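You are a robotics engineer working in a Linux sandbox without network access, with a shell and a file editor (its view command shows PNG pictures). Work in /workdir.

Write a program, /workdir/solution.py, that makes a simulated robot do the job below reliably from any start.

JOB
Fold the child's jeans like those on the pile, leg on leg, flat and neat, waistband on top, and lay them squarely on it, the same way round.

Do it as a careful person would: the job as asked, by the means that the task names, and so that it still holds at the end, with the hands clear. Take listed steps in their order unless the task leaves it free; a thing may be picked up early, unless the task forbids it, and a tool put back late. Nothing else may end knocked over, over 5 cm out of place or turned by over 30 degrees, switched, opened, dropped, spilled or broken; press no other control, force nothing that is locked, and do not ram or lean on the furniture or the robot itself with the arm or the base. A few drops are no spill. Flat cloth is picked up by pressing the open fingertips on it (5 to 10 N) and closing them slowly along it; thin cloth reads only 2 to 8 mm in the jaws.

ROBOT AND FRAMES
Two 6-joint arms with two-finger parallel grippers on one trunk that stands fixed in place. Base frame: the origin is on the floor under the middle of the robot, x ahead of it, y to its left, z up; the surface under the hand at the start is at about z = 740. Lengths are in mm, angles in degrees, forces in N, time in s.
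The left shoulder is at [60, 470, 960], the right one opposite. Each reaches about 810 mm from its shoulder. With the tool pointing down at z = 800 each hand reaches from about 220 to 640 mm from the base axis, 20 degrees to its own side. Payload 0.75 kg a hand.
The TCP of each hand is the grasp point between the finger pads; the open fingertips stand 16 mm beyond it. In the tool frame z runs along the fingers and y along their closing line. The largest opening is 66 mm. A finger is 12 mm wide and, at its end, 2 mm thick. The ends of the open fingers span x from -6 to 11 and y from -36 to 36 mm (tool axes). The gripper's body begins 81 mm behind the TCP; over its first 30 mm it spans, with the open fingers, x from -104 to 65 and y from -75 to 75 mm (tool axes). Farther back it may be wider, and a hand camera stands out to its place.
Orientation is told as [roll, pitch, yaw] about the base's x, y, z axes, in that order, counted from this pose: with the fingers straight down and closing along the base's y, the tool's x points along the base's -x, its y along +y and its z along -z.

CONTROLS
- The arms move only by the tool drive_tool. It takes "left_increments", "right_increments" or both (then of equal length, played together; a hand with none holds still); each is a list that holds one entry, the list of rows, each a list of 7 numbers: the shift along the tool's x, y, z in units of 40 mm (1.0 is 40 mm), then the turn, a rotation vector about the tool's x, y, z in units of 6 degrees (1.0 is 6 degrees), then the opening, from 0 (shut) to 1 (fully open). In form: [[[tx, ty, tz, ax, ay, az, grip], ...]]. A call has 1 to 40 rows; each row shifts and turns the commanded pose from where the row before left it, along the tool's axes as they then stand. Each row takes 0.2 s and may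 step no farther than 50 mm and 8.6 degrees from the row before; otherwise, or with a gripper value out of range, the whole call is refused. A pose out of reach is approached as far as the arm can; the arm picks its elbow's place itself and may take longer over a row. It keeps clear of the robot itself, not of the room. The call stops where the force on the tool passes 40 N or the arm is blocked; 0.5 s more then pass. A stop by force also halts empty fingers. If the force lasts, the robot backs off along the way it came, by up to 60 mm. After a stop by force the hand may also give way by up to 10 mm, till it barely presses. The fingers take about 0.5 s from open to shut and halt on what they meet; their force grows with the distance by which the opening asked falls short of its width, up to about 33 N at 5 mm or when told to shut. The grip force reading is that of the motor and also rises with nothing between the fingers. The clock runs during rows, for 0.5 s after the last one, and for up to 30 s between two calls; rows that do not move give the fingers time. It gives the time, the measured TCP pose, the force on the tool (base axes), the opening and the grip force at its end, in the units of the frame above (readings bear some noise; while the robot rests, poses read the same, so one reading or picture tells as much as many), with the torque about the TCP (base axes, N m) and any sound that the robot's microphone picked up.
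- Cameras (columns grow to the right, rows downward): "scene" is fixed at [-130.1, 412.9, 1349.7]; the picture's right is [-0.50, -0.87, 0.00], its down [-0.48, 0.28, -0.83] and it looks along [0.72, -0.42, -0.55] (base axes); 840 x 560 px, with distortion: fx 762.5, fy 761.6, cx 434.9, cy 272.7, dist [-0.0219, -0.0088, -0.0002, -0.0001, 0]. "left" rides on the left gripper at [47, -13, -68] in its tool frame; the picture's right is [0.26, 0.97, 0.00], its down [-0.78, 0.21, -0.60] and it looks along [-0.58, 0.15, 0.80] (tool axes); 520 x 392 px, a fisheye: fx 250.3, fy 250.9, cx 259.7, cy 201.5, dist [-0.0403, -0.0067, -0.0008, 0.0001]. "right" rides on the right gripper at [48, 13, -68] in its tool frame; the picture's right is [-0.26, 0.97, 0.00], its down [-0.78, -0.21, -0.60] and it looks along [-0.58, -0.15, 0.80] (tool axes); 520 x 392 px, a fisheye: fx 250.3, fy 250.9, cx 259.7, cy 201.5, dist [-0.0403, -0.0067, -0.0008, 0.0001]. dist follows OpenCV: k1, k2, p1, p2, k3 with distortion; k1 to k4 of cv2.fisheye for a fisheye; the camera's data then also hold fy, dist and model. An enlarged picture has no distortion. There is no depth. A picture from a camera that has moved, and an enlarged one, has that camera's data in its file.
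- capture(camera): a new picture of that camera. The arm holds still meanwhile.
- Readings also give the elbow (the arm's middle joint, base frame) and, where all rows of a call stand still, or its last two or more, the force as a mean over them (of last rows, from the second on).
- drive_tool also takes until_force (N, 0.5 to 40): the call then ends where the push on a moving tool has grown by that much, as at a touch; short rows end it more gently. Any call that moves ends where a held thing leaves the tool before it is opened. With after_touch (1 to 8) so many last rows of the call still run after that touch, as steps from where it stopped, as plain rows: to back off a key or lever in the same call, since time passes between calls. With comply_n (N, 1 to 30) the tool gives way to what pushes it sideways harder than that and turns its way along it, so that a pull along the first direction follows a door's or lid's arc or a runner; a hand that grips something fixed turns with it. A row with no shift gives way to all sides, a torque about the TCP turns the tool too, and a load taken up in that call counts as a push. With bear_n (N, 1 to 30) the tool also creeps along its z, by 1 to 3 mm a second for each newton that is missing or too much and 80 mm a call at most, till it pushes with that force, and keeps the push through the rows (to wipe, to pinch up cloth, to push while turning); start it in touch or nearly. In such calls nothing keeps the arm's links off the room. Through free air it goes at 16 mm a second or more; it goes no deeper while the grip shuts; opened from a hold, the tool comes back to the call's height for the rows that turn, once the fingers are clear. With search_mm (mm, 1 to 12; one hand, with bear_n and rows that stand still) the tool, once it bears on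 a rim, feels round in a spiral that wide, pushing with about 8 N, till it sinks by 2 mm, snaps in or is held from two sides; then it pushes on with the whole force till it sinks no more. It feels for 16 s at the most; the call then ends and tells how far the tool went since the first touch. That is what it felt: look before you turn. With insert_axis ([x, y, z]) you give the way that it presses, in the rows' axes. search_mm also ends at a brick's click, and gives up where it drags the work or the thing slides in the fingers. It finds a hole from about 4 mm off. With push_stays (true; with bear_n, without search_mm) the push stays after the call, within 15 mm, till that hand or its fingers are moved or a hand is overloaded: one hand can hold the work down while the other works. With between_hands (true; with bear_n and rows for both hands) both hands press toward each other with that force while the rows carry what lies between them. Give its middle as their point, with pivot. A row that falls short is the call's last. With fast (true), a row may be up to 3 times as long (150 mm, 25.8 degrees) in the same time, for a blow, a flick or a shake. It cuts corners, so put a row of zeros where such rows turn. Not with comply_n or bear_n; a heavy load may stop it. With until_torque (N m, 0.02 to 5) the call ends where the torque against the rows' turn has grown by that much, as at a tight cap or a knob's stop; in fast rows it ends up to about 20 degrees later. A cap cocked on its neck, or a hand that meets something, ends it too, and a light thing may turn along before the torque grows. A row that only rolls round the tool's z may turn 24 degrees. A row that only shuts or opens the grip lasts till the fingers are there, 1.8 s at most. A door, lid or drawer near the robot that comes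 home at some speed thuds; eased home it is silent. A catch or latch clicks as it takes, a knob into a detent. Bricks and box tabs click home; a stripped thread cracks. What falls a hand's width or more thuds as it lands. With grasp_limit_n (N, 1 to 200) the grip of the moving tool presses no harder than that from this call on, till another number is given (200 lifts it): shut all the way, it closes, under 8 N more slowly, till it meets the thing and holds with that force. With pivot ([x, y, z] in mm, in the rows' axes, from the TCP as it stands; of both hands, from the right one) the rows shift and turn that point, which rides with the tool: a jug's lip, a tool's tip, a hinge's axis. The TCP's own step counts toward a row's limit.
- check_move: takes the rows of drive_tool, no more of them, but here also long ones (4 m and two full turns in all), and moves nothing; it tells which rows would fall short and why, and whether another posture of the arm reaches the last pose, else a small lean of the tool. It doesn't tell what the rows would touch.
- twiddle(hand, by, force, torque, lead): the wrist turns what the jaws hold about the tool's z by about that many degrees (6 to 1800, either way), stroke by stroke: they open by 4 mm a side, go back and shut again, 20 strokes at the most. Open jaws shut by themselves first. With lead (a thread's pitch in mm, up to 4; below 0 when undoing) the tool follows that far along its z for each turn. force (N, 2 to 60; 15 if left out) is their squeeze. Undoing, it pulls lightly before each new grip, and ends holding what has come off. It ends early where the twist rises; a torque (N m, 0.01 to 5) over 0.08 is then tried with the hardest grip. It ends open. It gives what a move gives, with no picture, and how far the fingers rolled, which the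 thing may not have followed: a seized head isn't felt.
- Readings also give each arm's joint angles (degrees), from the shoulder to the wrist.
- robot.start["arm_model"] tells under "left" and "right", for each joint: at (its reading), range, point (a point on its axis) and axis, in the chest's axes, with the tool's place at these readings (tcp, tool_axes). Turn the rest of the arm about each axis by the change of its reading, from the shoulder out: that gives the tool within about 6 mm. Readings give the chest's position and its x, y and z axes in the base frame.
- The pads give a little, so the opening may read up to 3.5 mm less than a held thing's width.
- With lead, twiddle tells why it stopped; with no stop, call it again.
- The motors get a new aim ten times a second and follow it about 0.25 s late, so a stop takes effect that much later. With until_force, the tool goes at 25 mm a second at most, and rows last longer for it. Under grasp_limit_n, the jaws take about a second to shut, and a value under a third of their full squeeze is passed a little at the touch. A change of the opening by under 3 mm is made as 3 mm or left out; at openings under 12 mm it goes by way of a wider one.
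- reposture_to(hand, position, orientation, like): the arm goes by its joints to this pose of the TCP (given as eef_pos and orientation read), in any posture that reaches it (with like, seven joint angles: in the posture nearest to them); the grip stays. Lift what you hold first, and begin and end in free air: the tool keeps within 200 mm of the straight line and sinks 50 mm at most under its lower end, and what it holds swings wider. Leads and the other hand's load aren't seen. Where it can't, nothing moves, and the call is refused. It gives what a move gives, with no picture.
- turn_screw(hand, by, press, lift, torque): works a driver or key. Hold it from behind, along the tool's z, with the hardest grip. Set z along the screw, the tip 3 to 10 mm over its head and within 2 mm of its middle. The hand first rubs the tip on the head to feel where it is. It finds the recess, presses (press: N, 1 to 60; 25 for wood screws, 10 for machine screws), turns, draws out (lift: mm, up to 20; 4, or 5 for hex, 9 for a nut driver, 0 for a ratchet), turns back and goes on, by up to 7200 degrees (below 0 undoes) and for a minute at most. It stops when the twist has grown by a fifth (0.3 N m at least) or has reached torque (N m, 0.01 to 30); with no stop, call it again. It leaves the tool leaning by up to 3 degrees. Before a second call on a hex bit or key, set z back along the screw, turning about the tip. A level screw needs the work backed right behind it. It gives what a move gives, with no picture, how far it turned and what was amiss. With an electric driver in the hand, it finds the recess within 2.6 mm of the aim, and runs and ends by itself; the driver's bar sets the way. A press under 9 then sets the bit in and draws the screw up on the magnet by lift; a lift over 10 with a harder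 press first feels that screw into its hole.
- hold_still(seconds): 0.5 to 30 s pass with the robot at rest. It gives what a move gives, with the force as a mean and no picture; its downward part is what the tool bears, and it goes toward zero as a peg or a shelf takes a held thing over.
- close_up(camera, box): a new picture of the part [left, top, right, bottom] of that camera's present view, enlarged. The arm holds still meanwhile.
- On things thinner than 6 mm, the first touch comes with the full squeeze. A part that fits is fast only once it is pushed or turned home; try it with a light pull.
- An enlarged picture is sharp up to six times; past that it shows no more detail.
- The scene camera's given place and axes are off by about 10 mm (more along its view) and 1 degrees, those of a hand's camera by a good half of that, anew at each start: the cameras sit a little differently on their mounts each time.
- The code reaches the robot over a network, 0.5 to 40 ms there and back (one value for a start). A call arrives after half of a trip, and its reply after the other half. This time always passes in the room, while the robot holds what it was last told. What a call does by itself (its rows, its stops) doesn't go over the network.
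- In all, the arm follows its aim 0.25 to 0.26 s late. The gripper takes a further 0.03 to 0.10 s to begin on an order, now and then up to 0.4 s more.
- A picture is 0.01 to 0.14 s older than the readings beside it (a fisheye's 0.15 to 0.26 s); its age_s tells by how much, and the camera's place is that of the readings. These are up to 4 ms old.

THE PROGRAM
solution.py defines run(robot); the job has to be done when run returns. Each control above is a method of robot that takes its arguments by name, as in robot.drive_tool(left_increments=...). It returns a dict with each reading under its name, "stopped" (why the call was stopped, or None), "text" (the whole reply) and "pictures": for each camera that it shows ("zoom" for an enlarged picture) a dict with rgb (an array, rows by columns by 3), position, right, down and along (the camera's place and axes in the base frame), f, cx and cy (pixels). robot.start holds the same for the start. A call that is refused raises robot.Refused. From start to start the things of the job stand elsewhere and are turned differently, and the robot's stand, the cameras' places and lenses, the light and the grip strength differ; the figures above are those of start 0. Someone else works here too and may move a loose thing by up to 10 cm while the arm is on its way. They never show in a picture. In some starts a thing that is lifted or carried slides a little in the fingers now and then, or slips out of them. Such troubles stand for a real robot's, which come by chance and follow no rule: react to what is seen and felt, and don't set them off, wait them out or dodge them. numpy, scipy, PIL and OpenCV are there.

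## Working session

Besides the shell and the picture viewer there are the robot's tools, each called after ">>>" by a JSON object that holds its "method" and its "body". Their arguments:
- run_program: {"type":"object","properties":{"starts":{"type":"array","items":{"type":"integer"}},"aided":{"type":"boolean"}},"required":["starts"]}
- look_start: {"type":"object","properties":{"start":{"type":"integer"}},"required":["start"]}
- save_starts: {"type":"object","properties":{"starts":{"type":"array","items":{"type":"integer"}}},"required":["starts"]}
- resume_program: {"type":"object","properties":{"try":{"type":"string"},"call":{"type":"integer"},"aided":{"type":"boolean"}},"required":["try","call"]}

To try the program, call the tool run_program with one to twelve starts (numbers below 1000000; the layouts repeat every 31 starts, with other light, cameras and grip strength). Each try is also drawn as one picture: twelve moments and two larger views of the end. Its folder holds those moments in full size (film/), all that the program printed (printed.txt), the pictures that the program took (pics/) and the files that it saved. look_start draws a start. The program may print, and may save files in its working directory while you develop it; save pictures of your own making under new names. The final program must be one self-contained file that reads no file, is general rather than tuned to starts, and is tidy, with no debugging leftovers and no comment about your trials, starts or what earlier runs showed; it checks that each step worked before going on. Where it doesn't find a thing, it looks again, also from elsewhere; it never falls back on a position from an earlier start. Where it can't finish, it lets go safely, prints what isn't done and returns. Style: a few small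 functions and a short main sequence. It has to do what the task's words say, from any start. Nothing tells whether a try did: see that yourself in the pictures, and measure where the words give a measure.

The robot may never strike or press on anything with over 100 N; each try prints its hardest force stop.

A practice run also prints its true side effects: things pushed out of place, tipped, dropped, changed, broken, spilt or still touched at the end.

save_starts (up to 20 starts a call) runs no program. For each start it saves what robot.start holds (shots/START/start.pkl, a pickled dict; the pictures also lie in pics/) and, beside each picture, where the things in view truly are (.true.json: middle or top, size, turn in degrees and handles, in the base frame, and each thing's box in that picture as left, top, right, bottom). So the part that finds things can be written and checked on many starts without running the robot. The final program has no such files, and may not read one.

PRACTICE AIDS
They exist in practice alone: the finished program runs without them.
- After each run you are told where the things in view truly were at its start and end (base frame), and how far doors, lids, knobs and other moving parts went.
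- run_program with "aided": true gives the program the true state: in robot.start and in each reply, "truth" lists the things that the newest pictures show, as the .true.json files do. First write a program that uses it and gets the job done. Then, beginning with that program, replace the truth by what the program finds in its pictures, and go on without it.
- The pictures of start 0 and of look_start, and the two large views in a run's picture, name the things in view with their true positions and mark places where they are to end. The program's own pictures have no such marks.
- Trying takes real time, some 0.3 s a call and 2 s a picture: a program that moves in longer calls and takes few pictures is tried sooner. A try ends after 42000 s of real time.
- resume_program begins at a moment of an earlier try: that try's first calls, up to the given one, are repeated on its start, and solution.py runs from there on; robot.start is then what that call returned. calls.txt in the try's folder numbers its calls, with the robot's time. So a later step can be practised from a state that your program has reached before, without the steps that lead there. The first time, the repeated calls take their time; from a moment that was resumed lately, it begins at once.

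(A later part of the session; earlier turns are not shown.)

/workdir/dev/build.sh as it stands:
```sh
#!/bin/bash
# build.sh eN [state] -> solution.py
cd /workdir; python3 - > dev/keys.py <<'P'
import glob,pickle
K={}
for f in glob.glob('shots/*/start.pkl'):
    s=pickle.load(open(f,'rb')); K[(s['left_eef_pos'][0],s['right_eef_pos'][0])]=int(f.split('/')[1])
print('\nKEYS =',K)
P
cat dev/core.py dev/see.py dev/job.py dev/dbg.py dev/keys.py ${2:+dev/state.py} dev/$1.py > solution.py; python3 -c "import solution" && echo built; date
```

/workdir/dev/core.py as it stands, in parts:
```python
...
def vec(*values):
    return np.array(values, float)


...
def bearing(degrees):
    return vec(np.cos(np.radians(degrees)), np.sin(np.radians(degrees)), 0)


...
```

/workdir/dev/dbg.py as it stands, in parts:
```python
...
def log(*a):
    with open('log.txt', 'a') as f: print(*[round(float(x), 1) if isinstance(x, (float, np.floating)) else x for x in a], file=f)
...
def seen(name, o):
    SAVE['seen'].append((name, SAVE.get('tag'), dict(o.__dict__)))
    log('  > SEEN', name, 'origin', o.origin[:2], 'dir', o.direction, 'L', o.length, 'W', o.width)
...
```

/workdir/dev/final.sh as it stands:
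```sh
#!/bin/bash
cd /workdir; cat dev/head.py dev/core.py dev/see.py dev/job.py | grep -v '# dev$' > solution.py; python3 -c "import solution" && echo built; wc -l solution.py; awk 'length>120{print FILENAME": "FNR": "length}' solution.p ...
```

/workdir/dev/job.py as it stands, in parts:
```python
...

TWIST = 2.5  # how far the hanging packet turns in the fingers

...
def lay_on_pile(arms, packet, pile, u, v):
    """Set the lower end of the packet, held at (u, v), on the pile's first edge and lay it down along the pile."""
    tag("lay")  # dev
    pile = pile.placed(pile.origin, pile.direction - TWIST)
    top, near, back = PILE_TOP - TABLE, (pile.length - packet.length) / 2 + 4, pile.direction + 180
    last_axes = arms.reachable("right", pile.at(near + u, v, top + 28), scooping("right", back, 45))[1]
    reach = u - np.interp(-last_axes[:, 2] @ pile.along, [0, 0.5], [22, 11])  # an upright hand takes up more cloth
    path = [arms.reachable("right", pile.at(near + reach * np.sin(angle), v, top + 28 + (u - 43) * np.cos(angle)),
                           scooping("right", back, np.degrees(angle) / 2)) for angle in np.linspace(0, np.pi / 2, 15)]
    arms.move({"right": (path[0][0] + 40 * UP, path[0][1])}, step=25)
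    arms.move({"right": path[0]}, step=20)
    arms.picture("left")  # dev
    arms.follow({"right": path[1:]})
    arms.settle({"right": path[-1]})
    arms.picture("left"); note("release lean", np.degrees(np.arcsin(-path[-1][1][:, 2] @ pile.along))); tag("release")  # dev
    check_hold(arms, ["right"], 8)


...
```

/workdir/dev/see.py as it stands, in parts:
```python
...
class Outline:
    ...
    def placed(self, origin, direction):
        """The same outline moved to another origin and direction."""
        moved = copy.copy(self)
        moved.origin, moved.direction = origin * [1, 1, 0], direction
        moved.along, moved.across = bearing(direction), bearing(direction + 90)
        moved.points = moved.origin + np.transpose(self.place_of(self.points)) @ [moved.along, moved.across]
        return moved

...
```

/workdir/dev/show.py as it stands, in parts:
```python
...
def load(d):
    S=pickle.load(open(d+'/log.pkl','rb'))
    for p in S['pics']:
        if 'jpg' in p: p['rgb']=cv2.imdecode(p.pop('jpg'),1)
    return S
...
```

View /workdir/view/a.png

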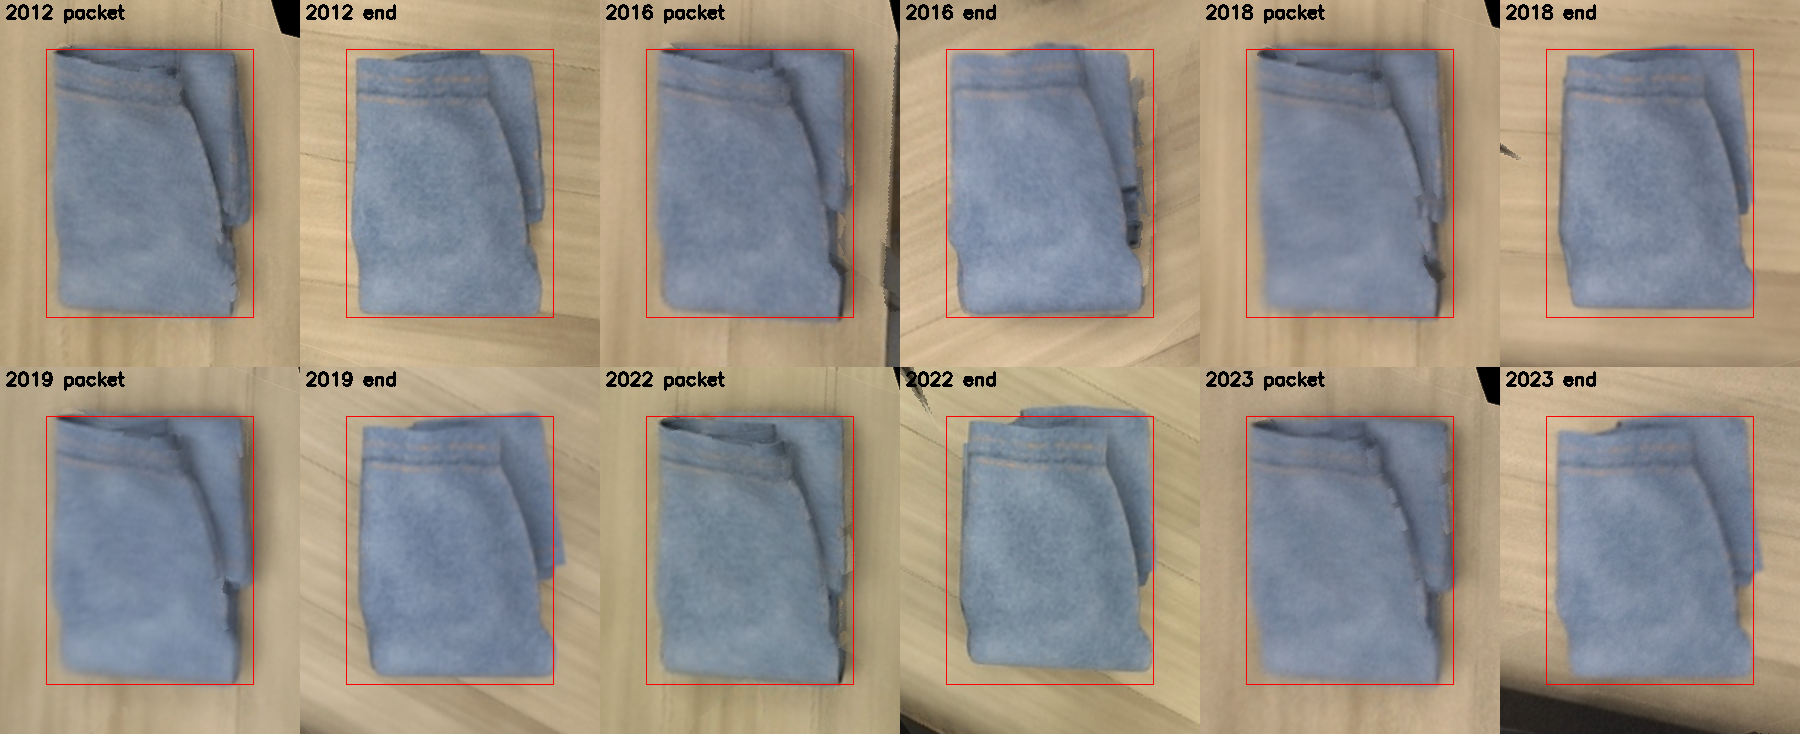

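```bash
cd /workdir/dev; cat > bias.py <<'E'
from show import *
rows=[]
for run in sys.argv[1].split(','):
  for d in sorted(glob.glob(f'/workdir/runs/{run}_*'),key=lambda d:int(d.split('start')[-1])):
    S=pickle.load(open(d+'/log.pkl','rb'))
    try:
        T=S['pics'][-1]['truth']; P=T['folded jeans']; J=T['small jeans']
    except KeyError: continue
    a=P['yaw']+90; c=vec(*P['centre'][:2],0); f=lambda q:np.array([(np.r_[q[:2],0]-c)@bearing(a),(np.r_[q[:2],0]-c)@bearing(a+90)])
    B=np.array([f(vec(*q)) for q in J['corners']]); O=np.array([f(vec(*q)) for q in J['own_corners']]); N=f(vec(*J['neck']))
    A=np.vstack([B,O,N]); seen={n:o for n,t,o in S['seen']}; p=seen['pile']; m=f(p['origin']+p['along']*p['length']/2)
    nl=B[np.argmax(-B[:,0]+B[:,1])]; nr=B[np.argmax(-B[:,0]-B[:,1])]; fl=B[np.argmax(B[:,0]+B[:,1])]; fr=B[np.argmax(B[:,0]-B[:,1])]
    r=[A[:,0].min(),A[:,0].max(),A[:,1].min(),A[:,1].max(),(nl[1]+nr[1])/2,(fl[1]+fr[1])/2,*m,p['direction']-a,p['length'],p['width'],a,*c[:2]]
    rows.append(r); print(d.split('start')[-1],int(d.split('start')[-1])%31,np.round(r).astype(int))
R=np.array(rows); print('umin umax vmin vmax nearv farv seen_du seen_dv seen_turn L W dir x y'); print(np.round(R.mean(0),1)); print(np.round(R.std(0),1))
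E
python3 bias.py 027,028; grep -h -A3 '"folded jeans"' ../start0/pics/*.true.json 2>/dev/null | head; python3 - <<'E'
import pickle
S=pickle.load(open('/workdir/runs/028_start2012/log.pkl','rb'))
T=S['pics'][-1]['truth']
for k,v in T.items(): print(k,v)
E
```

```text
2000 16 [-124  115  -82   85   -3    5   -3    6    1  227  172   -1  479 -337]
2001 17 [-128  109  -90   88   -7    4   -8    1    1  228  171  -15  538 -404]
2002 18 [-118  120  -85   81   -4    3   -7   -2    0  226  171   29  500 -401]
2003 19 [-118  123  -87   80    2    4  -11   -2    0  225  170    8  444 -378]
2004 20 [-124  112  -87   86    0    6   -2    3    1  228  173   12  458 -351]
2005 21 [-124  116  -94   85   -4    1   -6    0    0  226  171    7  365 -355]
2006 22 [-119  120  -89   87   -9    7    2    0    1  226  171  -16  505 -383]
2007 23 [-127  113  -88   86   -9    3   -1    5    1  227  172   10  347 -407]
2008 24 [-131  110  -92   85   -4   -1   -5    1    0  227  171    2  513 -346]
2009 25 [-121  117  -92   76   -9   -1   -6   -5    0  226  170   -5  477 -385]
2010 26 [-127  110  -93   83   -6    0    5   -2   -1  226  173   18  374 -344]
2011 27 [-119  120 -101   83   -9    2    0    2    1  226  171   10  372 -398]
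2012 28 [-122  120  -82   87   -1   10   -3    1    1  227  172    7  441 -350]
2013 29 [-116  118  -95   86   -6    4   -1    1    1  227  172   -1  377 -412]
2014 30 [-115  127  -85   82    1    6    3    0    1  226  172   28  455 -378]
2015 0 [-120  122  -82   82    2    9   -2    4    0  225  172    0  424 -385]
2016 1 [-124  122  -85   90   -3   10   -7    5    0  231  169  -25  611 -384]
2017 2 [-120  119  -87   95   -5   12    2    1    0  226  170    1  510 -291]
2018 3 [-117  128  -92   77  -12    2   -6   -2    1  227  171    3  396 -327]
2019 4 [-121  127 -107   81  -15    1   -9   -7    0  226  172   27  432 -312]
2020 5 [-121  120  -93   81   -6   -1   -2    0    0  226  170  -24  465 -382]
2021 6 [-121  118  -84   81   -5    4  -10    1    0  227  172   11  412 -351]
2022 7 [-111  131  -95   76  -10   -4   -4   -1    1  225  171   27  403 -388]
2023 8 [-118  124  -99   85  -11    1  -11  -10   -1  227  171   12  351 -308]
umin umax vmin vmax nearv farv seen_du seen_dv seen_turn L W dir x y
[-121.1  119.3  -90.2   83.7   -5.6    3.6   -3.8   -0.     0.3  226.6  171.3    5.2  443.7 -364.9]
[ 4.4  5.7  6.2  4.3  4.5  3.9  4.4  3.4  0.5  1.3  0.9 14.8 64.6 32.8]
small jeans {'name': 'small jeans', 'centre': [447.0, -352.0, 806.0], 'corners': [[568.0, -401.0, 801.0], [542.0, -250.0, 803.0], [310.0, -287.0, 808.0], [330.0, -444.0, 805.0]], 'top_z': 847.0, 'own_corners': [[430.0, -434.0, 818.0], [421.0, -435.0, 800.0], [558.0, -358.0, 828.0], [545.0, -365.0, 841.0]], 'lies_open': 0.24, 'neck': [541.0, -250.0, 812.0]}
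pitcher {'name': 'pitcher', 'centre': [753.0, 510.0, 825.0], 'size': [151.0, 105.0, 170.0], 'yaw': -99.0, 'tilt': 0, 'foot_top_z': [740.0, 910.0]}
folded jeans {'name': 'folded jeans', 'centre': [441.0, -350.0, 779.0], 'size': [186.0, 241.0, 26.0], 'yaw': -83.0, 'tilt': 0, 'foot_top_z': [766.0, 792.0]}
soap bar {'name': 'soap bar', 'centre': [762.0, -510.0, 754.0], 'size': [80.0, 54.0, 28.0], 'yaw': -88.0, 'tilt': 0, 'foot_top_z': [740.0, 768.0]}
```

```bash
cd /workdir/dev; python3 - <<'E'
s=open('job.py').read()
s=s.replace("TWIST = 2.5  # how far the hanging packet turns in the fingers","TWIST, SWAY = 2.5, 3  # how far the hanging packet turns in the fingers and swings aside")
s=s.replace("pile = pile.placed(pile.origin, pile.direction - TWIST)","pile = pile.placed(pile.origin + SWAY * pile.across, pile.direction - TWIST)")
open('job.py','w').write(s)
E
grep -n "def at\|across\b" see.py | head; ./build.sh e0; python3 mock.py 2>&1 | tail -5; ./final.sh; wc -l ../solution.py; sed -n 1,330p ../solution.py
```

```text
32:        self.direction, self.along, self.across = direction, bearing(direction), bearing(direction + 90)
33:        _, right, left = sides(points @ self.along, points @ self.across)
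34:        _, start, end = sides(points @ self.across, points @ self.along)
37:        self.origin = start * self.along + (right + left) / 2 * self.across
40:    def at(self, u, v, z=0.0):
41:        return self.origin + u * self.along + v * self.across + (TABLE + z) * UP
47:        return (point - self.origin) @ self.along, (point - self.origin) @ self.across
53:        moved.along, moved.across = bearing(direction), bearing(direction + 90)
54:        moved.points = moved.origin + np.transpose(self.place_of(self.points)) @ [moved.along, moved.across]
63:        """The middle of the cloth across, at u."""
built
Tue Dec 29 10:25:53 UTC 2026
29 (377, -412, -1) t t=129.1 []
['> left scooped 43.3 24.8 swerve -0.0 w 13', '> room 78.9', '> right scooped 600.8 -29.3 swerve 0.0 w 13', '> right scooped 169.4 -2.9 swerve 0.0 w 13', '> release lean 36.2']
30 (455, -378, 28) t t=130.3 []
['> left scooped 36.8 24.8 swerve -32.0 w 13', '> room 123.8', '> right scooped 600.8 -29.4 swerve 0.0 w 13', '> right scooped 169.5 -3.0 swerve 0.0 w 13', '> release lean 45.0']
21 (365, -355, 7) t t=129.9 []
built
962 solution.py
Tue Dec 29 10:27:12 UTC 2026
962 ../solution.py
"""Fold a pair of child's jeans leg on leg and in thirds, and lay them squarely on the pile.

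The hands' cameras first look over the table, which also shows how far the arms are off their readings.
The far leg is turned onto the near one, the hems are folded over the knees and the waist over both.
The packet is then lifted by its waistband end and laid down along the pile.
Lengths are in mm, angles in degrees, forces in N.
"""
import copy
from contextlib import suppress

import cv2
import numpy as np
from scipy import ndimage
from scipy.linalg import block_diag
from scipy.spatial.transform import Rotation
from scipy.stats import siegelslopes

HANDS = ("left", "right")
TABLE = 740.0
UP = np.array([0.0, 0.0, 1.0])
FINGERS_DOWN = np.diag([-1.0, 1.0, -1.0])
TIP = np.array([3.0, 0.0, 16.0])  # between the fingertips, in the tool frame
TIP_CORNERS = np.array([[8.0, -33.0, 16.0], [8.0, 33.0, 16.0]])  # as a hand's camera sees them
WRIST_TO_TIP = 216.0
MOST_STRETCH = 580.0
HALF_OPENING = 33.0
# Spread of the unknown errors: six joint zeros, then the camera's turn and shift on its mount.
ERROR_SPREAD = np.r_[np.radians([1.5, 1.5, 1.5, 4, 2, 6, 0.7, 0.7, 0.7]), 5, 5, 5]
PICTURE_SPREAD = np.r_[np.radians([0.4, 0.4, 0.4]), 1.2, 1.2, 1.2]


class Trouble(Exception):
    """A step that could not be done."""


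def check(condition, complaint):
    if not condition:
        raise Trouble(complaint)


# ---------------------------------------------------------------- geometry

def vec(*values):
    return np.array(values, float)


def turn(rotation_vector):
    return Rotation.from_rotvec(rotation_vector).as_matrix()


def turn_between(a, b):
    return Rotation.from_matrix(b @ a.T).as_rotvec()


def heading(direction):
    return np.degrees(np.arctan2(direction[1], direction[0]))


def bearing(degrees):
    return vec(np.cos(np.radians(degrees)), np.sin(np.radians(degrees)), 0)


def tool(yaw, lean=0.0, toward=0.0):
    """The tool turned by yaw, its fingers swung out of the vertical by lean toward a heading."""
    return turn(np.radians(lean) * bearing(toward - 90)) @ turn(np.radians(yaw) * UP) @ FINGERS_DOWN


def yaw_of(axes):
    return heading(-axes[:, 0])


def joint_motions(model, angles, point):
    """How each joint turns and moves a point on the tool (6 x 6), and the tool's pose."""
    rotation, shift, columns = np.eye(3), np.zeros(3), []
    for axis, place, zero, angle in zip(model["axis"], model["point"], model["at"], angles):
        if any(axis):
            axis, place = rotation @ axis, rotation @ place + shift
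            columns.append(np.r_[axis, np.cross(axis, point - model["chest"] - place)])
            step = turn(axis * np.radians(angle - zero))
            rotation, shift = step @ rotation, step @ (shift - place) + place
    pose = rotation @ model["tcp"] + shift + model["chest"], rotation @ np.transpose(model["tool_axes"])
    return np.transpose(columns), pose


# ---------------------------------------------------------------- arms

class Arms:
    """Both arms, moved and read by the true place of their fingertips."""

    def __init__(self, robot):
        self.robot, self.reply = robot, robot.start
        chest = vec(*self.reply["chest position"])
        self.model = {h: dict(robot.start["arm_model"][h], chest=chest) for h in HANDS}
        self.errors = {h: np.zeros(12) for h in HANDS}
        self.proven = False  # whether a pinch has borne out these errors
        self.grip = {h: 1.0 for h in HANDS}
        self.woods = {h: [] for h in HANDS}
        self.home = {h: self.reading(h) for h in HANDS}
        self.command, self.goal = dict(self.home), {h: self.pose(h) for h in HANDS}

    def reading(self, hand):
        tilt = Rotation.from_euler("xyz", self.reply[hand + "_orientation"], degrees=True)
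        return vec(*self.reply[hand + "_eef_pos"]), tilt.as_matrix() @ FINGERS_DOWN

    def angles(self, hand):
        return vec(*self.reply[hand + "_joint angles"])

    def width(self, hand):
        return self.reply[hand + "_width"]

    def pose(self, hand):
        tcp, axes = self.reading(hand)
        error = joint_motions(self.model[hand], self.angles(hand), tcp)[0] @ self.errors[hand][:6]
        axes = turn(error[:3]) @ axes
        return tcp + error[3:] + axes @ TIP, axes

    def from_shoulder(self, hand, point):
        return point - self.model[hand]["point"][1] - self.model[hand]["chest"]

    def stretch(self, hand, tip, axes):
        """Distance from the shoulder to the wrist."""
        return np.linalg.norm(self.from_shoulder(hand, tip - WRIST_TO_TIP * axes[:, 2]))

    def reachable(self, hand, tip, axes):
        """The pose, with the wrist leaned off the robot's body or toward its shoulder as far as needed."""
        axes = turn(np.radians(np.clip(0.8 * (245 - tip[0]), 0, 30) * (tip[2] < TABLE + 120)) * bearing(90)) @ axes
        step = turn(np.radians(1) * bearing(heading(self.from_shoulder(hand, tip)) - 90))
        for _ in range(80):
            if self.stretch(hand, tip, axes) > MOST_STRETCH:
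                axes = step @ axes
        return tip, axes

    def correct(self, errors):
        """Take newly measured errors of the arms into account."""
        before = {h: self.pose(h) for h in HANDS}
        self.errors = errors
        for hand, (was_at, was_held) in before.items():
            (at, held), (tip, axes) = self.pose(hand), self.goal[hand]
            self.goal[hand] = tip + at - was_at, held @ was_held.T @ axes

    def commands_for(self, hand, poses):
        """The TCP commands that bring the fingertips truly to these successive poses."""
        angles, commands = self.angles(hand), []
        moving = [any(axis) for axis in self.model[hand]["axis"]]
        weights = vec(200, 200, 200, 1, 1, 1)
        for tip, axes in poses:
            tcp = tip - axes @ TIP
            for _ in range(3):
                motions, (at, held) = joint_motions(self.model[hand], angles, tcp)
                error = motions @ self.errors[hand][:6]
                miss = (np.r_[turn_between(held, axes), tcp - at] - error) * weights
                scaled = motions * weights[:, None]
                angles[moving] += np.degrees(np.linalg.solve(scaled.T @ scaled + 200 * np.eye(6), scaled.T @ miss))
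            commands.append((tcp - error[3:], turn(-error[:3]) @ axes))
        return commands

    def follow(self, paths, grips=None, **options):
        """Drive each hand through its list of (tip, axes), one a row."""
        openings = {h: np.linspace(self.grip[h], (grips or {}).get(h, self.grip[h]), len(paths[h]) + 1) for h in paths}
        self.grip.update(grips or {})
        commands = {h: [self.command[h]] + self.commands_for(h, path) for h, path in paths.items()}
        rows = {h: [] for h in paths}
        for i in range(len(next(iter(paths.values())))):
            steps = {h: (c[i + 1][0] - c[i][0], turn_between(c[i][1], c[i + 1][1])) for h, c in commands.items()}
            parts = int(max(max(np.linalg.norm(s) / 49, np.linalg.norm(t) / 0.148) for s, t in steps.values())) + 1
            for hand, (shift, spin) in steps.items():
                for part in range(parts):
                    axes = turn(spin * part / parts) @ commands[hand][i][1]
                    row = np.r_[shift @ axes / 40, np.degrees(spin) @ axes / 6] / parts
                    rows[hand].append([*map(float, row), float(openings[hand][i + 1])])
        for hand, path in paths.items():
            self.command[hand], self.goal[hand] = commands[hand][-1], path[-1]
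        for first in range(0, len(next(iter(rows.values()))), 40):
            batch = {h + "_increments": [r[first:first + 40]] for h, r in rows.items()}
            self.reply = self.robot.drive_tool(**batch, **options)
            if self.reply["stopped"] or "out of reach" in self.reply["text"]:
                for hand in paths:
                    self.command[hand], self.goal[hand] = self.reading(hand), self.pose(hand)
            check(not self.reply["stopped"], f"a move was stopped ({self.reply['stopped']})")

    def move(self, goals, step=45.0, grips=None, **options):
        """Go straight through each hand's (tip, axes), or list of them, at step mm a row."""
        ways = {h: [self.goal[h]] + (g if isinstance(g, list) else [g]) for h, g in goals.items()}
        paths = {h: [] for h in goals}
        for i in range(1, len(next(iter(ways.values())))):
            legs = {h: (w[i][0] - w[i - 1][0], turn_between(w[i - 1][1], w[i][1])) for h, w in ways.items()}
            count = int(max(max(np.linalg.norm(s) / step, np.linalg.norm(t) / 0.135) for s, t in legs.values())) + 1
            for hand, (shift, spin) in legs.items():
                tip, axes = ways[hand][i - 1]
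                paths[hand] += [(tip + shift * k / count, turn(spin * k / count) @ axes) for k in range(1, count + 1)]
        self.follow(paths, grips, **options)

    def shift(self, shifts, **options):
        self.move({h: (self.goal[h][0] + s, self.goal[h][1]) for h, s in shifts.items()}, **options)

    def settle(self, goals):
        """Take out what the soft joints have left between the hands and their goals."""
        trims = {}
        for hand, (tip, axes) in goals.items():
            at, held = self.pose(hand)
            trims[hand] = self.goal[hand][0] + tip - at, axes @ held.T @ self.goal[hand][1]
        self.move(trims)

    def go_home(self, hand):
        """Back to the starting posture, which also makes the commanded pose known again after a stop."""
        place, tilt, angles = (self.robot.start[hand + name] for name in ("_eef_pos", "_orientation", "_joint angles"))
        self.reply = self.robot.reposture_to(hand=hand, position=place, orientation=tilt, like=angles)
        self.command[hand], self.goal[hand] = self.home[hand], self.pose(hand)

    def set_grip(self, grips, **options):
        self.follow({h: [self.goal[h]] for h in grips}, grips, **options)

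    def picture(self, hand):
        """A picture of a hand's camera, with how the arm's errors move that camera."""
        picture = self.robot.capture(camera=hand)["pictures"][hand]
        tcp, axes = self.reading(hand)
        joints = joint_motions(self.model[hand], self.angles(hand), picture["position"])[0]
        picture.update(hand=hand, tool=(tcp, axes), motions=np.hstack([joints, block_diag(axes, axes)]))
        picture["error"] = picture["motions"] @ self.errors[hand]
        self.woods[hand].append(wood_colour(picture))
        picture["wood"] = np.median(self.woods[hand], axis=0)
        picture["layers"] = colour_layers(picture)
        return picture


# ---------------------------------------------------------------- cameras

def light_and_blueness(picture):
    smooth = cv2.GaussianBlur(picture["rgb"].astype(np.float32) + 4, (0, 0), 1)
    return smooth.mean(axis=2), np.log(smooth[..., 2] / smooth[..., 0])


def wood_colour(picture):
    """The brightness and blueness of the bare table in a picture."""
    table = project(picture, grid(range(280, 740, 10), range(-480, 520, 10), TABLE), picture["error"])
    light, blueness = (ndimage.map_coordinates(layer, table.T[::-1], order=0) for layer in light_and_blueness(picture))
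    bright = np.percentile(light[light > 20], 80)
    return bright, np.percentile(blueness[light > bright / 2], 20)


def colour_layers(picture):
    """Per pixel: how much it is denim, its log brightness, and whether it is clear of the dark robot."""
    (light, blueness), (wood_light, wood_blueness) = light_and_blueness(picture), picture["wood"]
    denim = np.clip((blueness - wood_blueness - 0.12) / 0.3, 0, 1)
    clear = cv2.erode((light > 0.46 * wood_light).astype(np.uint8), np.ones((5, 5), np.uint8))
    return np.dstack([denim, np.log(picture["rgb"].mean(axis=2) + 4), clear]).astype(np.float32)


def project(picture, points, error):
    """Pixels of points in a fisheye picture whose camera is off by error (turn, shift)."""
    axes = turn(error[:3]) @ np.transpose([picture["right"], picture["down"], picture["along"]])
    x, y, z = np.moveaxis((points - picture["position"] - error[3:]) @ axes, -1, 0)
    radius = np.hypot(x, y) + 1e-9
    angle = np.minimum(np.arctan2(radius, z), 1.3)
    scale = angle * np.polyval([*picture["dist"][::-1], 1], angle ** 2) / radius
    return np.stack([picture["cx"] + picture["f"] * x * scale, picture["cy"] + picture["fy"] * y * scale], -1)


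def sample(picture, points):
    """The picture's layers at a grid of points, and the rays to them."""
    pixels = project(picture, points, picture["error"]).astype(np.float32)
    layers = cv2.remap(picture["layers"], pixels[..., 0], pixels[..., 1], cv2.INTER_LINEAR)
    return layers, points - picture["position"] - picture["error"][3:]


def grid(xs, ys, z):
    x, y = np.meshgrid(xs, ys, indexing="ij")
    return np.stack([x, y, np.full(x.shape, float(z))], -1)


def fingertip_pixels(pictures, expected):
    """The corners of the two dark fingertips, which stay put while the scene changes."""
    light = np.percentile([p["rgb"].mean(axis=2) for p in pictures], 70, axis=0)
    found = []
    for (u, v), inward in zip(expected.astype(int) - 50, (0.6, -0.6)):
        window = light[v:v + 120, u:u + 100]
        dark = window < np.percentile(window, [2, 70]).mean()
        _, labels, stats, _ = cv2.connectedComponentsWithStats(dark.astype(np.uint8))
        rows, columns = np.nonzero(labels == 1 + np.argmax(stats[1:, cv2.CC_STAT_AREA]))
        corner = np.argmax(inward * columns - rows)
        found.append([u + columns[corner], v + rows[corner]])
    return np.array(found, float)


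def errors_from_fingertips(pictures):
    """Mean and covariance of a hand's errors once its camera has seen the fingertips."""
    picture, (tcp, axes) = pictures[0], pictures[0]["tool"]
    corners, mount = tcp + TIP_CORNERS @ axes.T, picture["motions"] * (np.arange(12) >= 6)
    seen = fingertip_pixels(pictures, project(picture, corners, np.zeros(6))).ravel()
    mean, prior = np.zeros(12), np.diag(ERROR_SPREAD ** 2)
    for _ in range(3):
        pixels = [project(picture, corners, mount @ (mean + 1e-4 * d)).ravel() for d in np.eye(13, 12, -1)]
        slope = np.transpose(pixels[1:] - pixels[0]) / 1e-4
        gain = prior @ slope.T @ np.linalg.inv(slope @ prior @ slope.T + 2.0 * np.eye(4))
        mean = gain @ (seen - pixels[0] + slope @ mean)
    return mean, prior - gain @ slope @ prior


def table_pattern(picture, points, spacing, blur):
    """Outline and grain of the table as one picture shows them: values, weights, slopes by camera error."""
    layers, rays = sample(picture, points)
    steep = -rays[..., 2] / np.linalg.norm(rays, axis=-1)
    seen = ((layers[..., 2] > 0.99) & (steep > 0.35)).astype(np.float32)

    def smooth(layer, size):
        total, weight = (cv2.GaussianBlur(part, (0, 0), size / spacing) for part in (layer * seen, seen))
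        return total / (weight + 1e-3)

    grain = smooth(layers[..., 1], max(blur / 2, 2)) - smooth(layers[..., 1], 2 * blur + 4)
    values = np.dstack([smooth(layers[..., 0], blur), 6 * grain * (blur < 10)])
    weights = seen * np.clip(2 * cv2.GaussianBlur(seen, (0, 0), blur / spacing) - 1, 0, 1) ** 2 * steep ** 2
    gx, gy = np.gradient(values, spacing, axis=(0, 1))
    slope = np.stack([gx, gy, -(gx * rays[..., :1] + gy * rays[..., 1:2]) / rays[..., 2:]], -1)
    slopes = -np.concatenate([np.cross(rays[:, :, None], slope), slope], -1)
    return values.ravel(), np.repeat(weights.ravel(), 2), slopes.reshape(-1, 6)


def align(pictures, covariance, blurs):
    """Shift the pictures' camera errors till they agree on the table; return how far each still differs."""
    start = np.concatenate([p["error"] for p in pictures])
    errors, stiffness = start.copy(), np.linalg.inv(covariance)
    for blur in blurs:
        spacing = min(8, max(3, blur * 0.7))
        points = grid(np.arange(200, 760, spacing), np.arange(-230, 560, spacing), TABLE + 5)
        values, weights, slopes = map(np.array, zip(*(table_pattern(p, points, spacing, blur) for p in pictures)))
        differences = values - np.average(values, 0, weights + 1e-9)
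        shared = weights * (weights.sum(0) > weights + 0.05)
        misfit = np.sqrt((shared * differences ** 2).sum(1) / (shared.sum(1) + 1e-9))
        weights = weights / (1 + (differences / 0.15) ** 2) * 25 * (spacing / blur) ** 2 + 1e-9
        differences = values - np.average(values, 0, weights)
```

```bash
cd /workdir; sed -n 330,600p solution.py; grep -n "dev\b\|note(\|tag(\|seen(\|once(\|SAVE\|open(\|pickle\|truth" solution.py
```

```text
        differences = values - np.average(values, 0, weights)
        weighted = slopes * weights[..., None]
        common = np.hstack(weighted) / np.sqrt(weights.sum(0))[:, None]
        normal = block_diag(*(weighted.transpose(0, 2, 1) @ slopes)) - common.T @ common
        pull = np.einsum("npk,np->nk", weighted, differences).ravel()
        errors -= np.linalg.solve(normal + stiffness, pull + stiffness @ (errors - start))
        for picture, error in zip(pictures, errors.reshape(-1, 6)):
            picture["error"] = error.copy()
    return misfit


def calibrate(pictures):
    """Each hand's errors from pictures of the same table, and how far the pictures still differ."""
    priors = [errors_from_fingertips([p for p in pictures if p["hand"] == h]) for h in HANDS]
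    mean, spread = np.concatenate([m for m, _ in priors]), block_diag(*(c for _, c in priors))
    motions = np.vstack([np.hstack([p["motions"] * (p["hand"] == h) for h in HANDS]) for p in pictures])
    covariance = motions @ spread @ motions.T + np.diag(np.tile(PICTURE_SPREAD ** 2, len(pictures)))
    for picture, error in zip(pictures, (motions @ mean).reshape(-1, 6)):
        picture["error"] = error
    misfit = align(pictures, covariance, [30] * 3 + [14] * 3 + [6] * 4 + [3] * 4)
    found = np.concatenate([p["error"] for p in pictures]) - motions @ mean
    mean = mean + spread @ motions.T @ np.linalg.solve(covariance, found)
    return dict(zip(HANDS, mean.reshape(2, 12))), misfit


def top_view(pictures, points):
    """Denim share, log brightness and coverage at a grid of points, from the steepest clear views."""
    total, cover = 0, 1e-9
    for picture in pictures:
        layers, rays = sample(picture, points)
        weight = (layers[..., 2] > 0.99) * (rays[..., 2] / np.linalg.norm(rays, axis=-1)) ** 8
        total, cover = total + layers[..., :2] * weight[..., None], cover + weight
    return total[..., 0] / cover, total[..., 1] / cover, cover > 1e-3


# ---------------------------------------------------------------- finding the cloth

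PILE_TOP = TABLE + 52
CELL = 2.5


def sides(u, v):
    """Slice by slice along u: where the slice is, and its least and greatest v."""
    slices = np.round((u - u.min()) / 5).astype(int)
    filled = np.unique(slices)
    return u.min() + 5 * filled, ndimage.minimum(v, slices, filled), ndimage.maximum(v, slices, filled)


def slant(u, v):
    """The angle of the line on which most of the points lie."""
    near = np.abs(v - np.polyval(siegelslopes(v, u), u)) < 5
    return np.degrees(np.arctan(np.polyfit(u[near], v[near], 1)[0]))


class Outline:
    """Cloth seen from above, with axes of its own: u along it from its first end, v leftward from its middle."""

    def __init__(self, points, direction, guide=0.5, skip=0.0):
        """Square up to the right side (guide 0) or the middle line (0.5), leaving out a first share."""
        self.points = points = points * [1, 1, 0]
        for _ in range(3):
            u, right, left = sides(points @ bearing(direction), points @ bearing(direction + 90))
            first = int(skip * len(u))
            direction += slant(u[first:], (right + guide * (left - right))[first:])
        self.direction, self.along, self.across = direction, bearing(direction), bearing(direction + 90)
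        _, right, left = sides(points @ self.along, points @ self.across)
        _, start, end = sides(points @ self.across, points @ self.along)
        (right, start), (left, end) = [[np.percentile(side, share) for side in pair]
                                       for pair, share in (((right, start), 20), ((left, end), 80))]
        self.origin = start * self.along + (right + left) / 2 * self.across
        self.length, self.width = end - start, left - right

    def at(self, u, v, z=0.0):
        return self.origin + u * self.along + v * self.across + (TABLE + z) * UP

    def middle(self):
        return self.at(self.length / 2, 0)

    def place_of(self, point):
        return (point - self.origin) @ self.along, (point - self.origin) @ self.across

    def placed(self, origin, direction):
        """The same outline moved to another origin and direction."""
        moved = copy.copy(self)
        moved.origin, moved.direction = origin * [1, 1, 0], direction
        moved.along, moved.across = bearing(direction), bearing(direction + 90)
        moved.points = moved.origin + np.transpose(self.place_of(self.points)) @ [moved.along, moved.across]
        return moved

    def to_edge(self, point, outward):
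        """How far the cloth goes on from a point toward a heading."""
        offsets = self.points - point
        return np.max(offsets[np.abs(offsets @ bearing(outward + 90)) < 3] @ bearing(outward), initial=0)

    def middle_at(self, u):
        """The middle of the cloth across, at u."""
        along, across = self.place_of(self.points)
        return np.mean(across[np.abs(along - u) < 8])


def denim_patches(pictures, z, least_width, without=None):
    """The points of each patch of denim at height z that is nowhere narrower than least_width."""
    points = grid(np.arange(160, 790, CELL), np.arange(-600, 600, CELL), z)
    gaps = ndimage.label(top_view(pictures, points)[0] <= 0.5)[0]
    denim = (gaps == 0) | (np.bincount(gaps.ravel())[gaps] * CELL ** 2 < 12000)  # small gaps are shadows
    if without:
        u, v = without.place_of(points)
        denim &= (np.abs(u - without.length / 2) > without.length / 2 + 6) | (np.abs(v) > without.width / 2 + 6)
    radius = least_width / 2 / CELL
    cores, count = ndimage.label(ndimage.distance_transform_edt(denim) > radius)
    patches = [points[denim & (ndimage.distance_transform_edt(cores != n + 1) < 1.45 * radius)] for n in range(count)]
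    return [patch for patch in patches if len(patch) * CELL ** 2 > 20000]


def waistband_mark(pictures, pile):
    """How much more the seams of a waistband show near the pile's last end than near its first."""
    u, v, z = np.split(grid(np.arange(8, pile.length - 8), np.linspace(-0.1, 0.3, 30) * pile.width, PILE_TOP), 3, -1)
    light = top_view(pictures, pile.at(u, v, z - TABLE))[1]
    lines = np.median(np.abs(ndimage.gaussian_filter(light, 1.5) - ndimage.gaussian_filter(light, (5, 1.5))), axis=1)
    return lines[-40:].max() / (lines[:40].max() + 1e-9)


def find_pile(pictures):
    """The pile's top, with u running away from the robot."""
    patches = [patch for patch in denim_patches(pictures, PILE_TOP, 135) if len(patch) * CELL ** 2 < 70000]
    check(patches, "I see no pile")
    points = min(patches, key=lambda patch: patch[:, 1].mean())
    _, size, angle = cv2.minAreaRect(points[:, :2].astype(np.float32))
    return Outline(points, (angle + 90 * (size[0] < size[1]) + 90) % 180 - 90)


def find_wall(pictures):
    """The y of the dark gap between the table and the wall on its left."""
    ys = np.arange(600, 760, 2.0)
    _, light, covered = top_view(pictures, grid(np.arange(280, 560, 5), ys, TABLE))
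    return ys[np.argmin(np.median(np.where(covered, light, np.inf), axis=0))]


def find_jeans(pictures, pile, direction):
    """The jeans on the table, however far they are folded, with u running about toward a heading."""
    def points_at(height):
        patches = denim_patches(pictures, TABLE + height, 20, without=pile)
        check(patches, "I don't see the jeans")
        return max(patches, key=len)

    rough = Outline(points_at(12), direction)
    if rough.width > 1.5 * pile.width:
        return Outline(points_at(6), rough.direction)
    if rough.length > 1.5 * pile.length:
        return Outline(rough.points, rough.direction, guide=0, skip=0.4)
    return Outline(points_at(22), rough.direction)


def legs_apart(jeans):
    """Whether the outline is whole at its first end and split in two toward its last."""
    u, v = jeans.place_of(jeans.points)
    return jeans.width > 280 and np.mean(u[np.abs(v) < 15]) < 0.3 * jeans.length


def size_gap(a, b):
    return max(abs(a.length - b.length), abs(a.width - b.width))


def bare_share(picture, cloth):
    """How much of the cloth's outline near the camera shows the table instead."""
    layers, rays = sample(picture, cloth.points[None, ::4] + (TABLE + 6) * UP)
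    near = (layers[..., 2] > 0.99) & (np.linalg.norm(rays[..., :2], axis=-1) < 220)
    return np.sum(near & (layers[..., 0] < 0.5)) / (np.sum(near) + 1)


# ---------------------------------------------------------------- looking

# Fingertip place, yaw and lean of the views from which the cameras are checked against each other.
SURVEY = {"left": [(400, 330, 1020, 0, -25), (380, 200, 1020, 0, -30), (340, 300, 900, -50, 0),
                   (500, 400, 900, -90, 0), (540, 250, 870, 60, 0), (520, 330, 850, 0, 15)],
          "right": [(400, -385, 1030, 0, -25), (320, -120, 975, 0, -15), (330, -150, 900, 50, 0),
                    (480, -230, 900, 90, 0), (470, -120, 900, -60, 0), (540, -150, 870, 0, 20)]}
WATCHING = vec(400, -70, 1050), tool(-85, 42, -85)  # from here the left hand sees the pile


def look_from(arms, poses):
    arms.move({h: [pose, pose] for h, pose in poses.items()})
    return [arms.picture(h) for h in poses]


def look_at(arms, spots):
    """Two pictures by each hand from as steeply above its spot as it can reach."""
    pictures = []
    for swing in (-20, 20):
        poses = {}
        for hand, spot in spots.items():
            yaw = heading(arms.from_shoulder(hand, spot)) + swing
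            for lean in range(24, -30, -3):
                poses[hand] = vec(*spot[:2], 1010) - (75 - 3.5 * lean) * bearing(yaw), tool(yaw, -lean, yaw)
                if arms.stretch(hand, *poses[hand]) < 560:
                    break
        pictures += look_from(arms, poses)
    return pictures


def survey(arms, aside):
    """Look over the whole table, measure the arms' errors if that is still needed, and find pile, jeans and wall."""
    pictures = [arms.picture(h) for h in HANDS]
    for views in zip(*SURVEY.values()):
        pictures += look_from(arms, {h: arms.reachable(h, vec(x, y + aside, z), tool(yaw + aside / 3, lean))
                                     for h, (x, y, z, yaw, lean) in zip(HANDS, views)})
    if not arms.proven:
        errors, misfit = calibrate(pictures)
        check(np.median(misfit) < 0.15, "the pictures of the table don't agree")
        arms.correct(errors)
    pile = look_at_pile(arms, find_pile(pictures))
    beside_pile = [picture for picture in pictures if picture["position"][1] > pile.middle()[1] + 80]
    return pile, find_jeans(beside_pile, pile, -90), find_wall(pictures)


def look_at_pile(arms, guess):
    """The pile from above, with u running toward its waistband."""
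    pictures = look_at(arms, {"right": guess.middle()})
    pile = find_pile(pictures)
    return Outline(pile.points, pile.direction - 180) if waistband_mark(pictures, pile) < 0.4 else pile


def look_at_jeans(arms, guess, pile):
    """Look at the jeans where they ought to lie, and again where they do if that is elsewhere."""
    for _ in range(3):
        middle = guess.middle()
        if guess.length > 1.5 * pile.length:
            spots = {"left": guess.at(0.2 * guess.length, 0), "right": guess.at(0.8 * guess.length, 0)}
        else:
            spots = {"right": middle}
            arms.move({"left": (vec(400, max(middle[1], 0) + 250, 970), tool(-90))})
        guess = find_jeans(look_at(arms, spots), pile, guess.direction)
        if np.linalg.norm(guess.middle() - middle) < 70:
            return guess
    raise Trouble("the jeans don't stay where I look for them")


def look_at_free_end(arms, strip, pile):
    """The strip whose waist the left hand holds, placed by where the right hand sees its other end."""
    found = find_jeans(look_at(arms, {"right": strip.at(strip.length - 95, 0)}), pile, strip.direction)
    placed = strip.placed(found.at(found.length - strip.length, (strip.width - found.width) / 2), found.direction)
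    check(abs(strip.place_of(placed.origin)[0]) < 60, "the strip isn't as long as it should be")
    return placed


def watch_pile(arms):
    """The pile as the left hand sees it from the side, which serves only to tell changes; None if it doesn't."""
    pictures = look_from(arms, {"left": WATCHING})
    with suppress(Trouble):
        return find_pile(pictures)


def follow_pile(pile, before, now):
    """The pile, moved as far as two looks from the same place differ."""
    if not (before and now):
        return pile
    shift, swing = now.middle() - before.middle(), (now.direction - before.direction + 90) % 180 - 90
    if np.linalg.norm(shift) < 15 + size_gap(now, before):
        return pile
    direction = pile.direction + swing
    return pile.placed(pile.middle() + shift - pile.length / 2 * bearing(direction), direction)


# ---------------------------------------------------------------- gripping

HOVER = 32  # the height from which a pinch takes its last look
SCOOP_LEAN = 59  # flat enough for the lower fingertip to slide along the table
END_DEPTH, PACKET_DEPTH = 18, 36  # how far it slides under an end of the jeans and under the folded packet


def edge_beyond(picture, edge, outward, most):
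```

```bash
cd /workdir; cp solution.py dev/solution_029.py; cat dev/j2.py dev/ends.py
```

```text
# j2.py : lines "start  mid hem hem waist waist neck  pile x y yaw" (x y pairs)
import sys,numpy as np
REF=np.array([(8,-4),(-24,-85),(-26,-79),(116,-18),(102,-31),(110,83)])
for l in sys.stdin:
    n=[float(x) for x in l.split()]
    if not n: continue
    P=np.array(n[1:13]).reshape(6,2)-n[13:15]; a=np.radians(n[15]+90); Q=P@[[np.cos(a),-np.sin(a)],[np.sin(a),np.cos(a)]]
    print(int(n[0]),Q.round().astype(int).tolist(),'worst',round(np.abs(Q-REF).max()))
# ends.py RUN : last right-hand picture and last left-hand picture of each try
import sys,glob,cv2,numpy as np
ims=[]
for d in sorted(glob.glob(f'/workdir/runs/{sys.argv[1]}_*'),key=lambda d:int(d.split('start')[-1])):
    im=cv2.imread(sorted(glob.glob(d+'/pics/*_right.png'))[-1])[20:290,110:410]; im=np.clip(im*(175/np.percentile(im,90)),0,255).astype(np.uint8)
    im=cv2.resize(im[::-1,::-1],None,fx=1.35,fy=1.35,interpolation=cv2.INTER_CUBIC); cv2.putText(im,d.split('start')[-1],(5,20),0,.7,(0,255,255),2); ims.append(im)
while len(ims)%4: ims.append(ims[0]*0)
cv2.imwrite('/workdir/view/a.png',np.vstack([np.hstack(ims[i:i+4]) for i in range(0,len(ims),4)]))
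```

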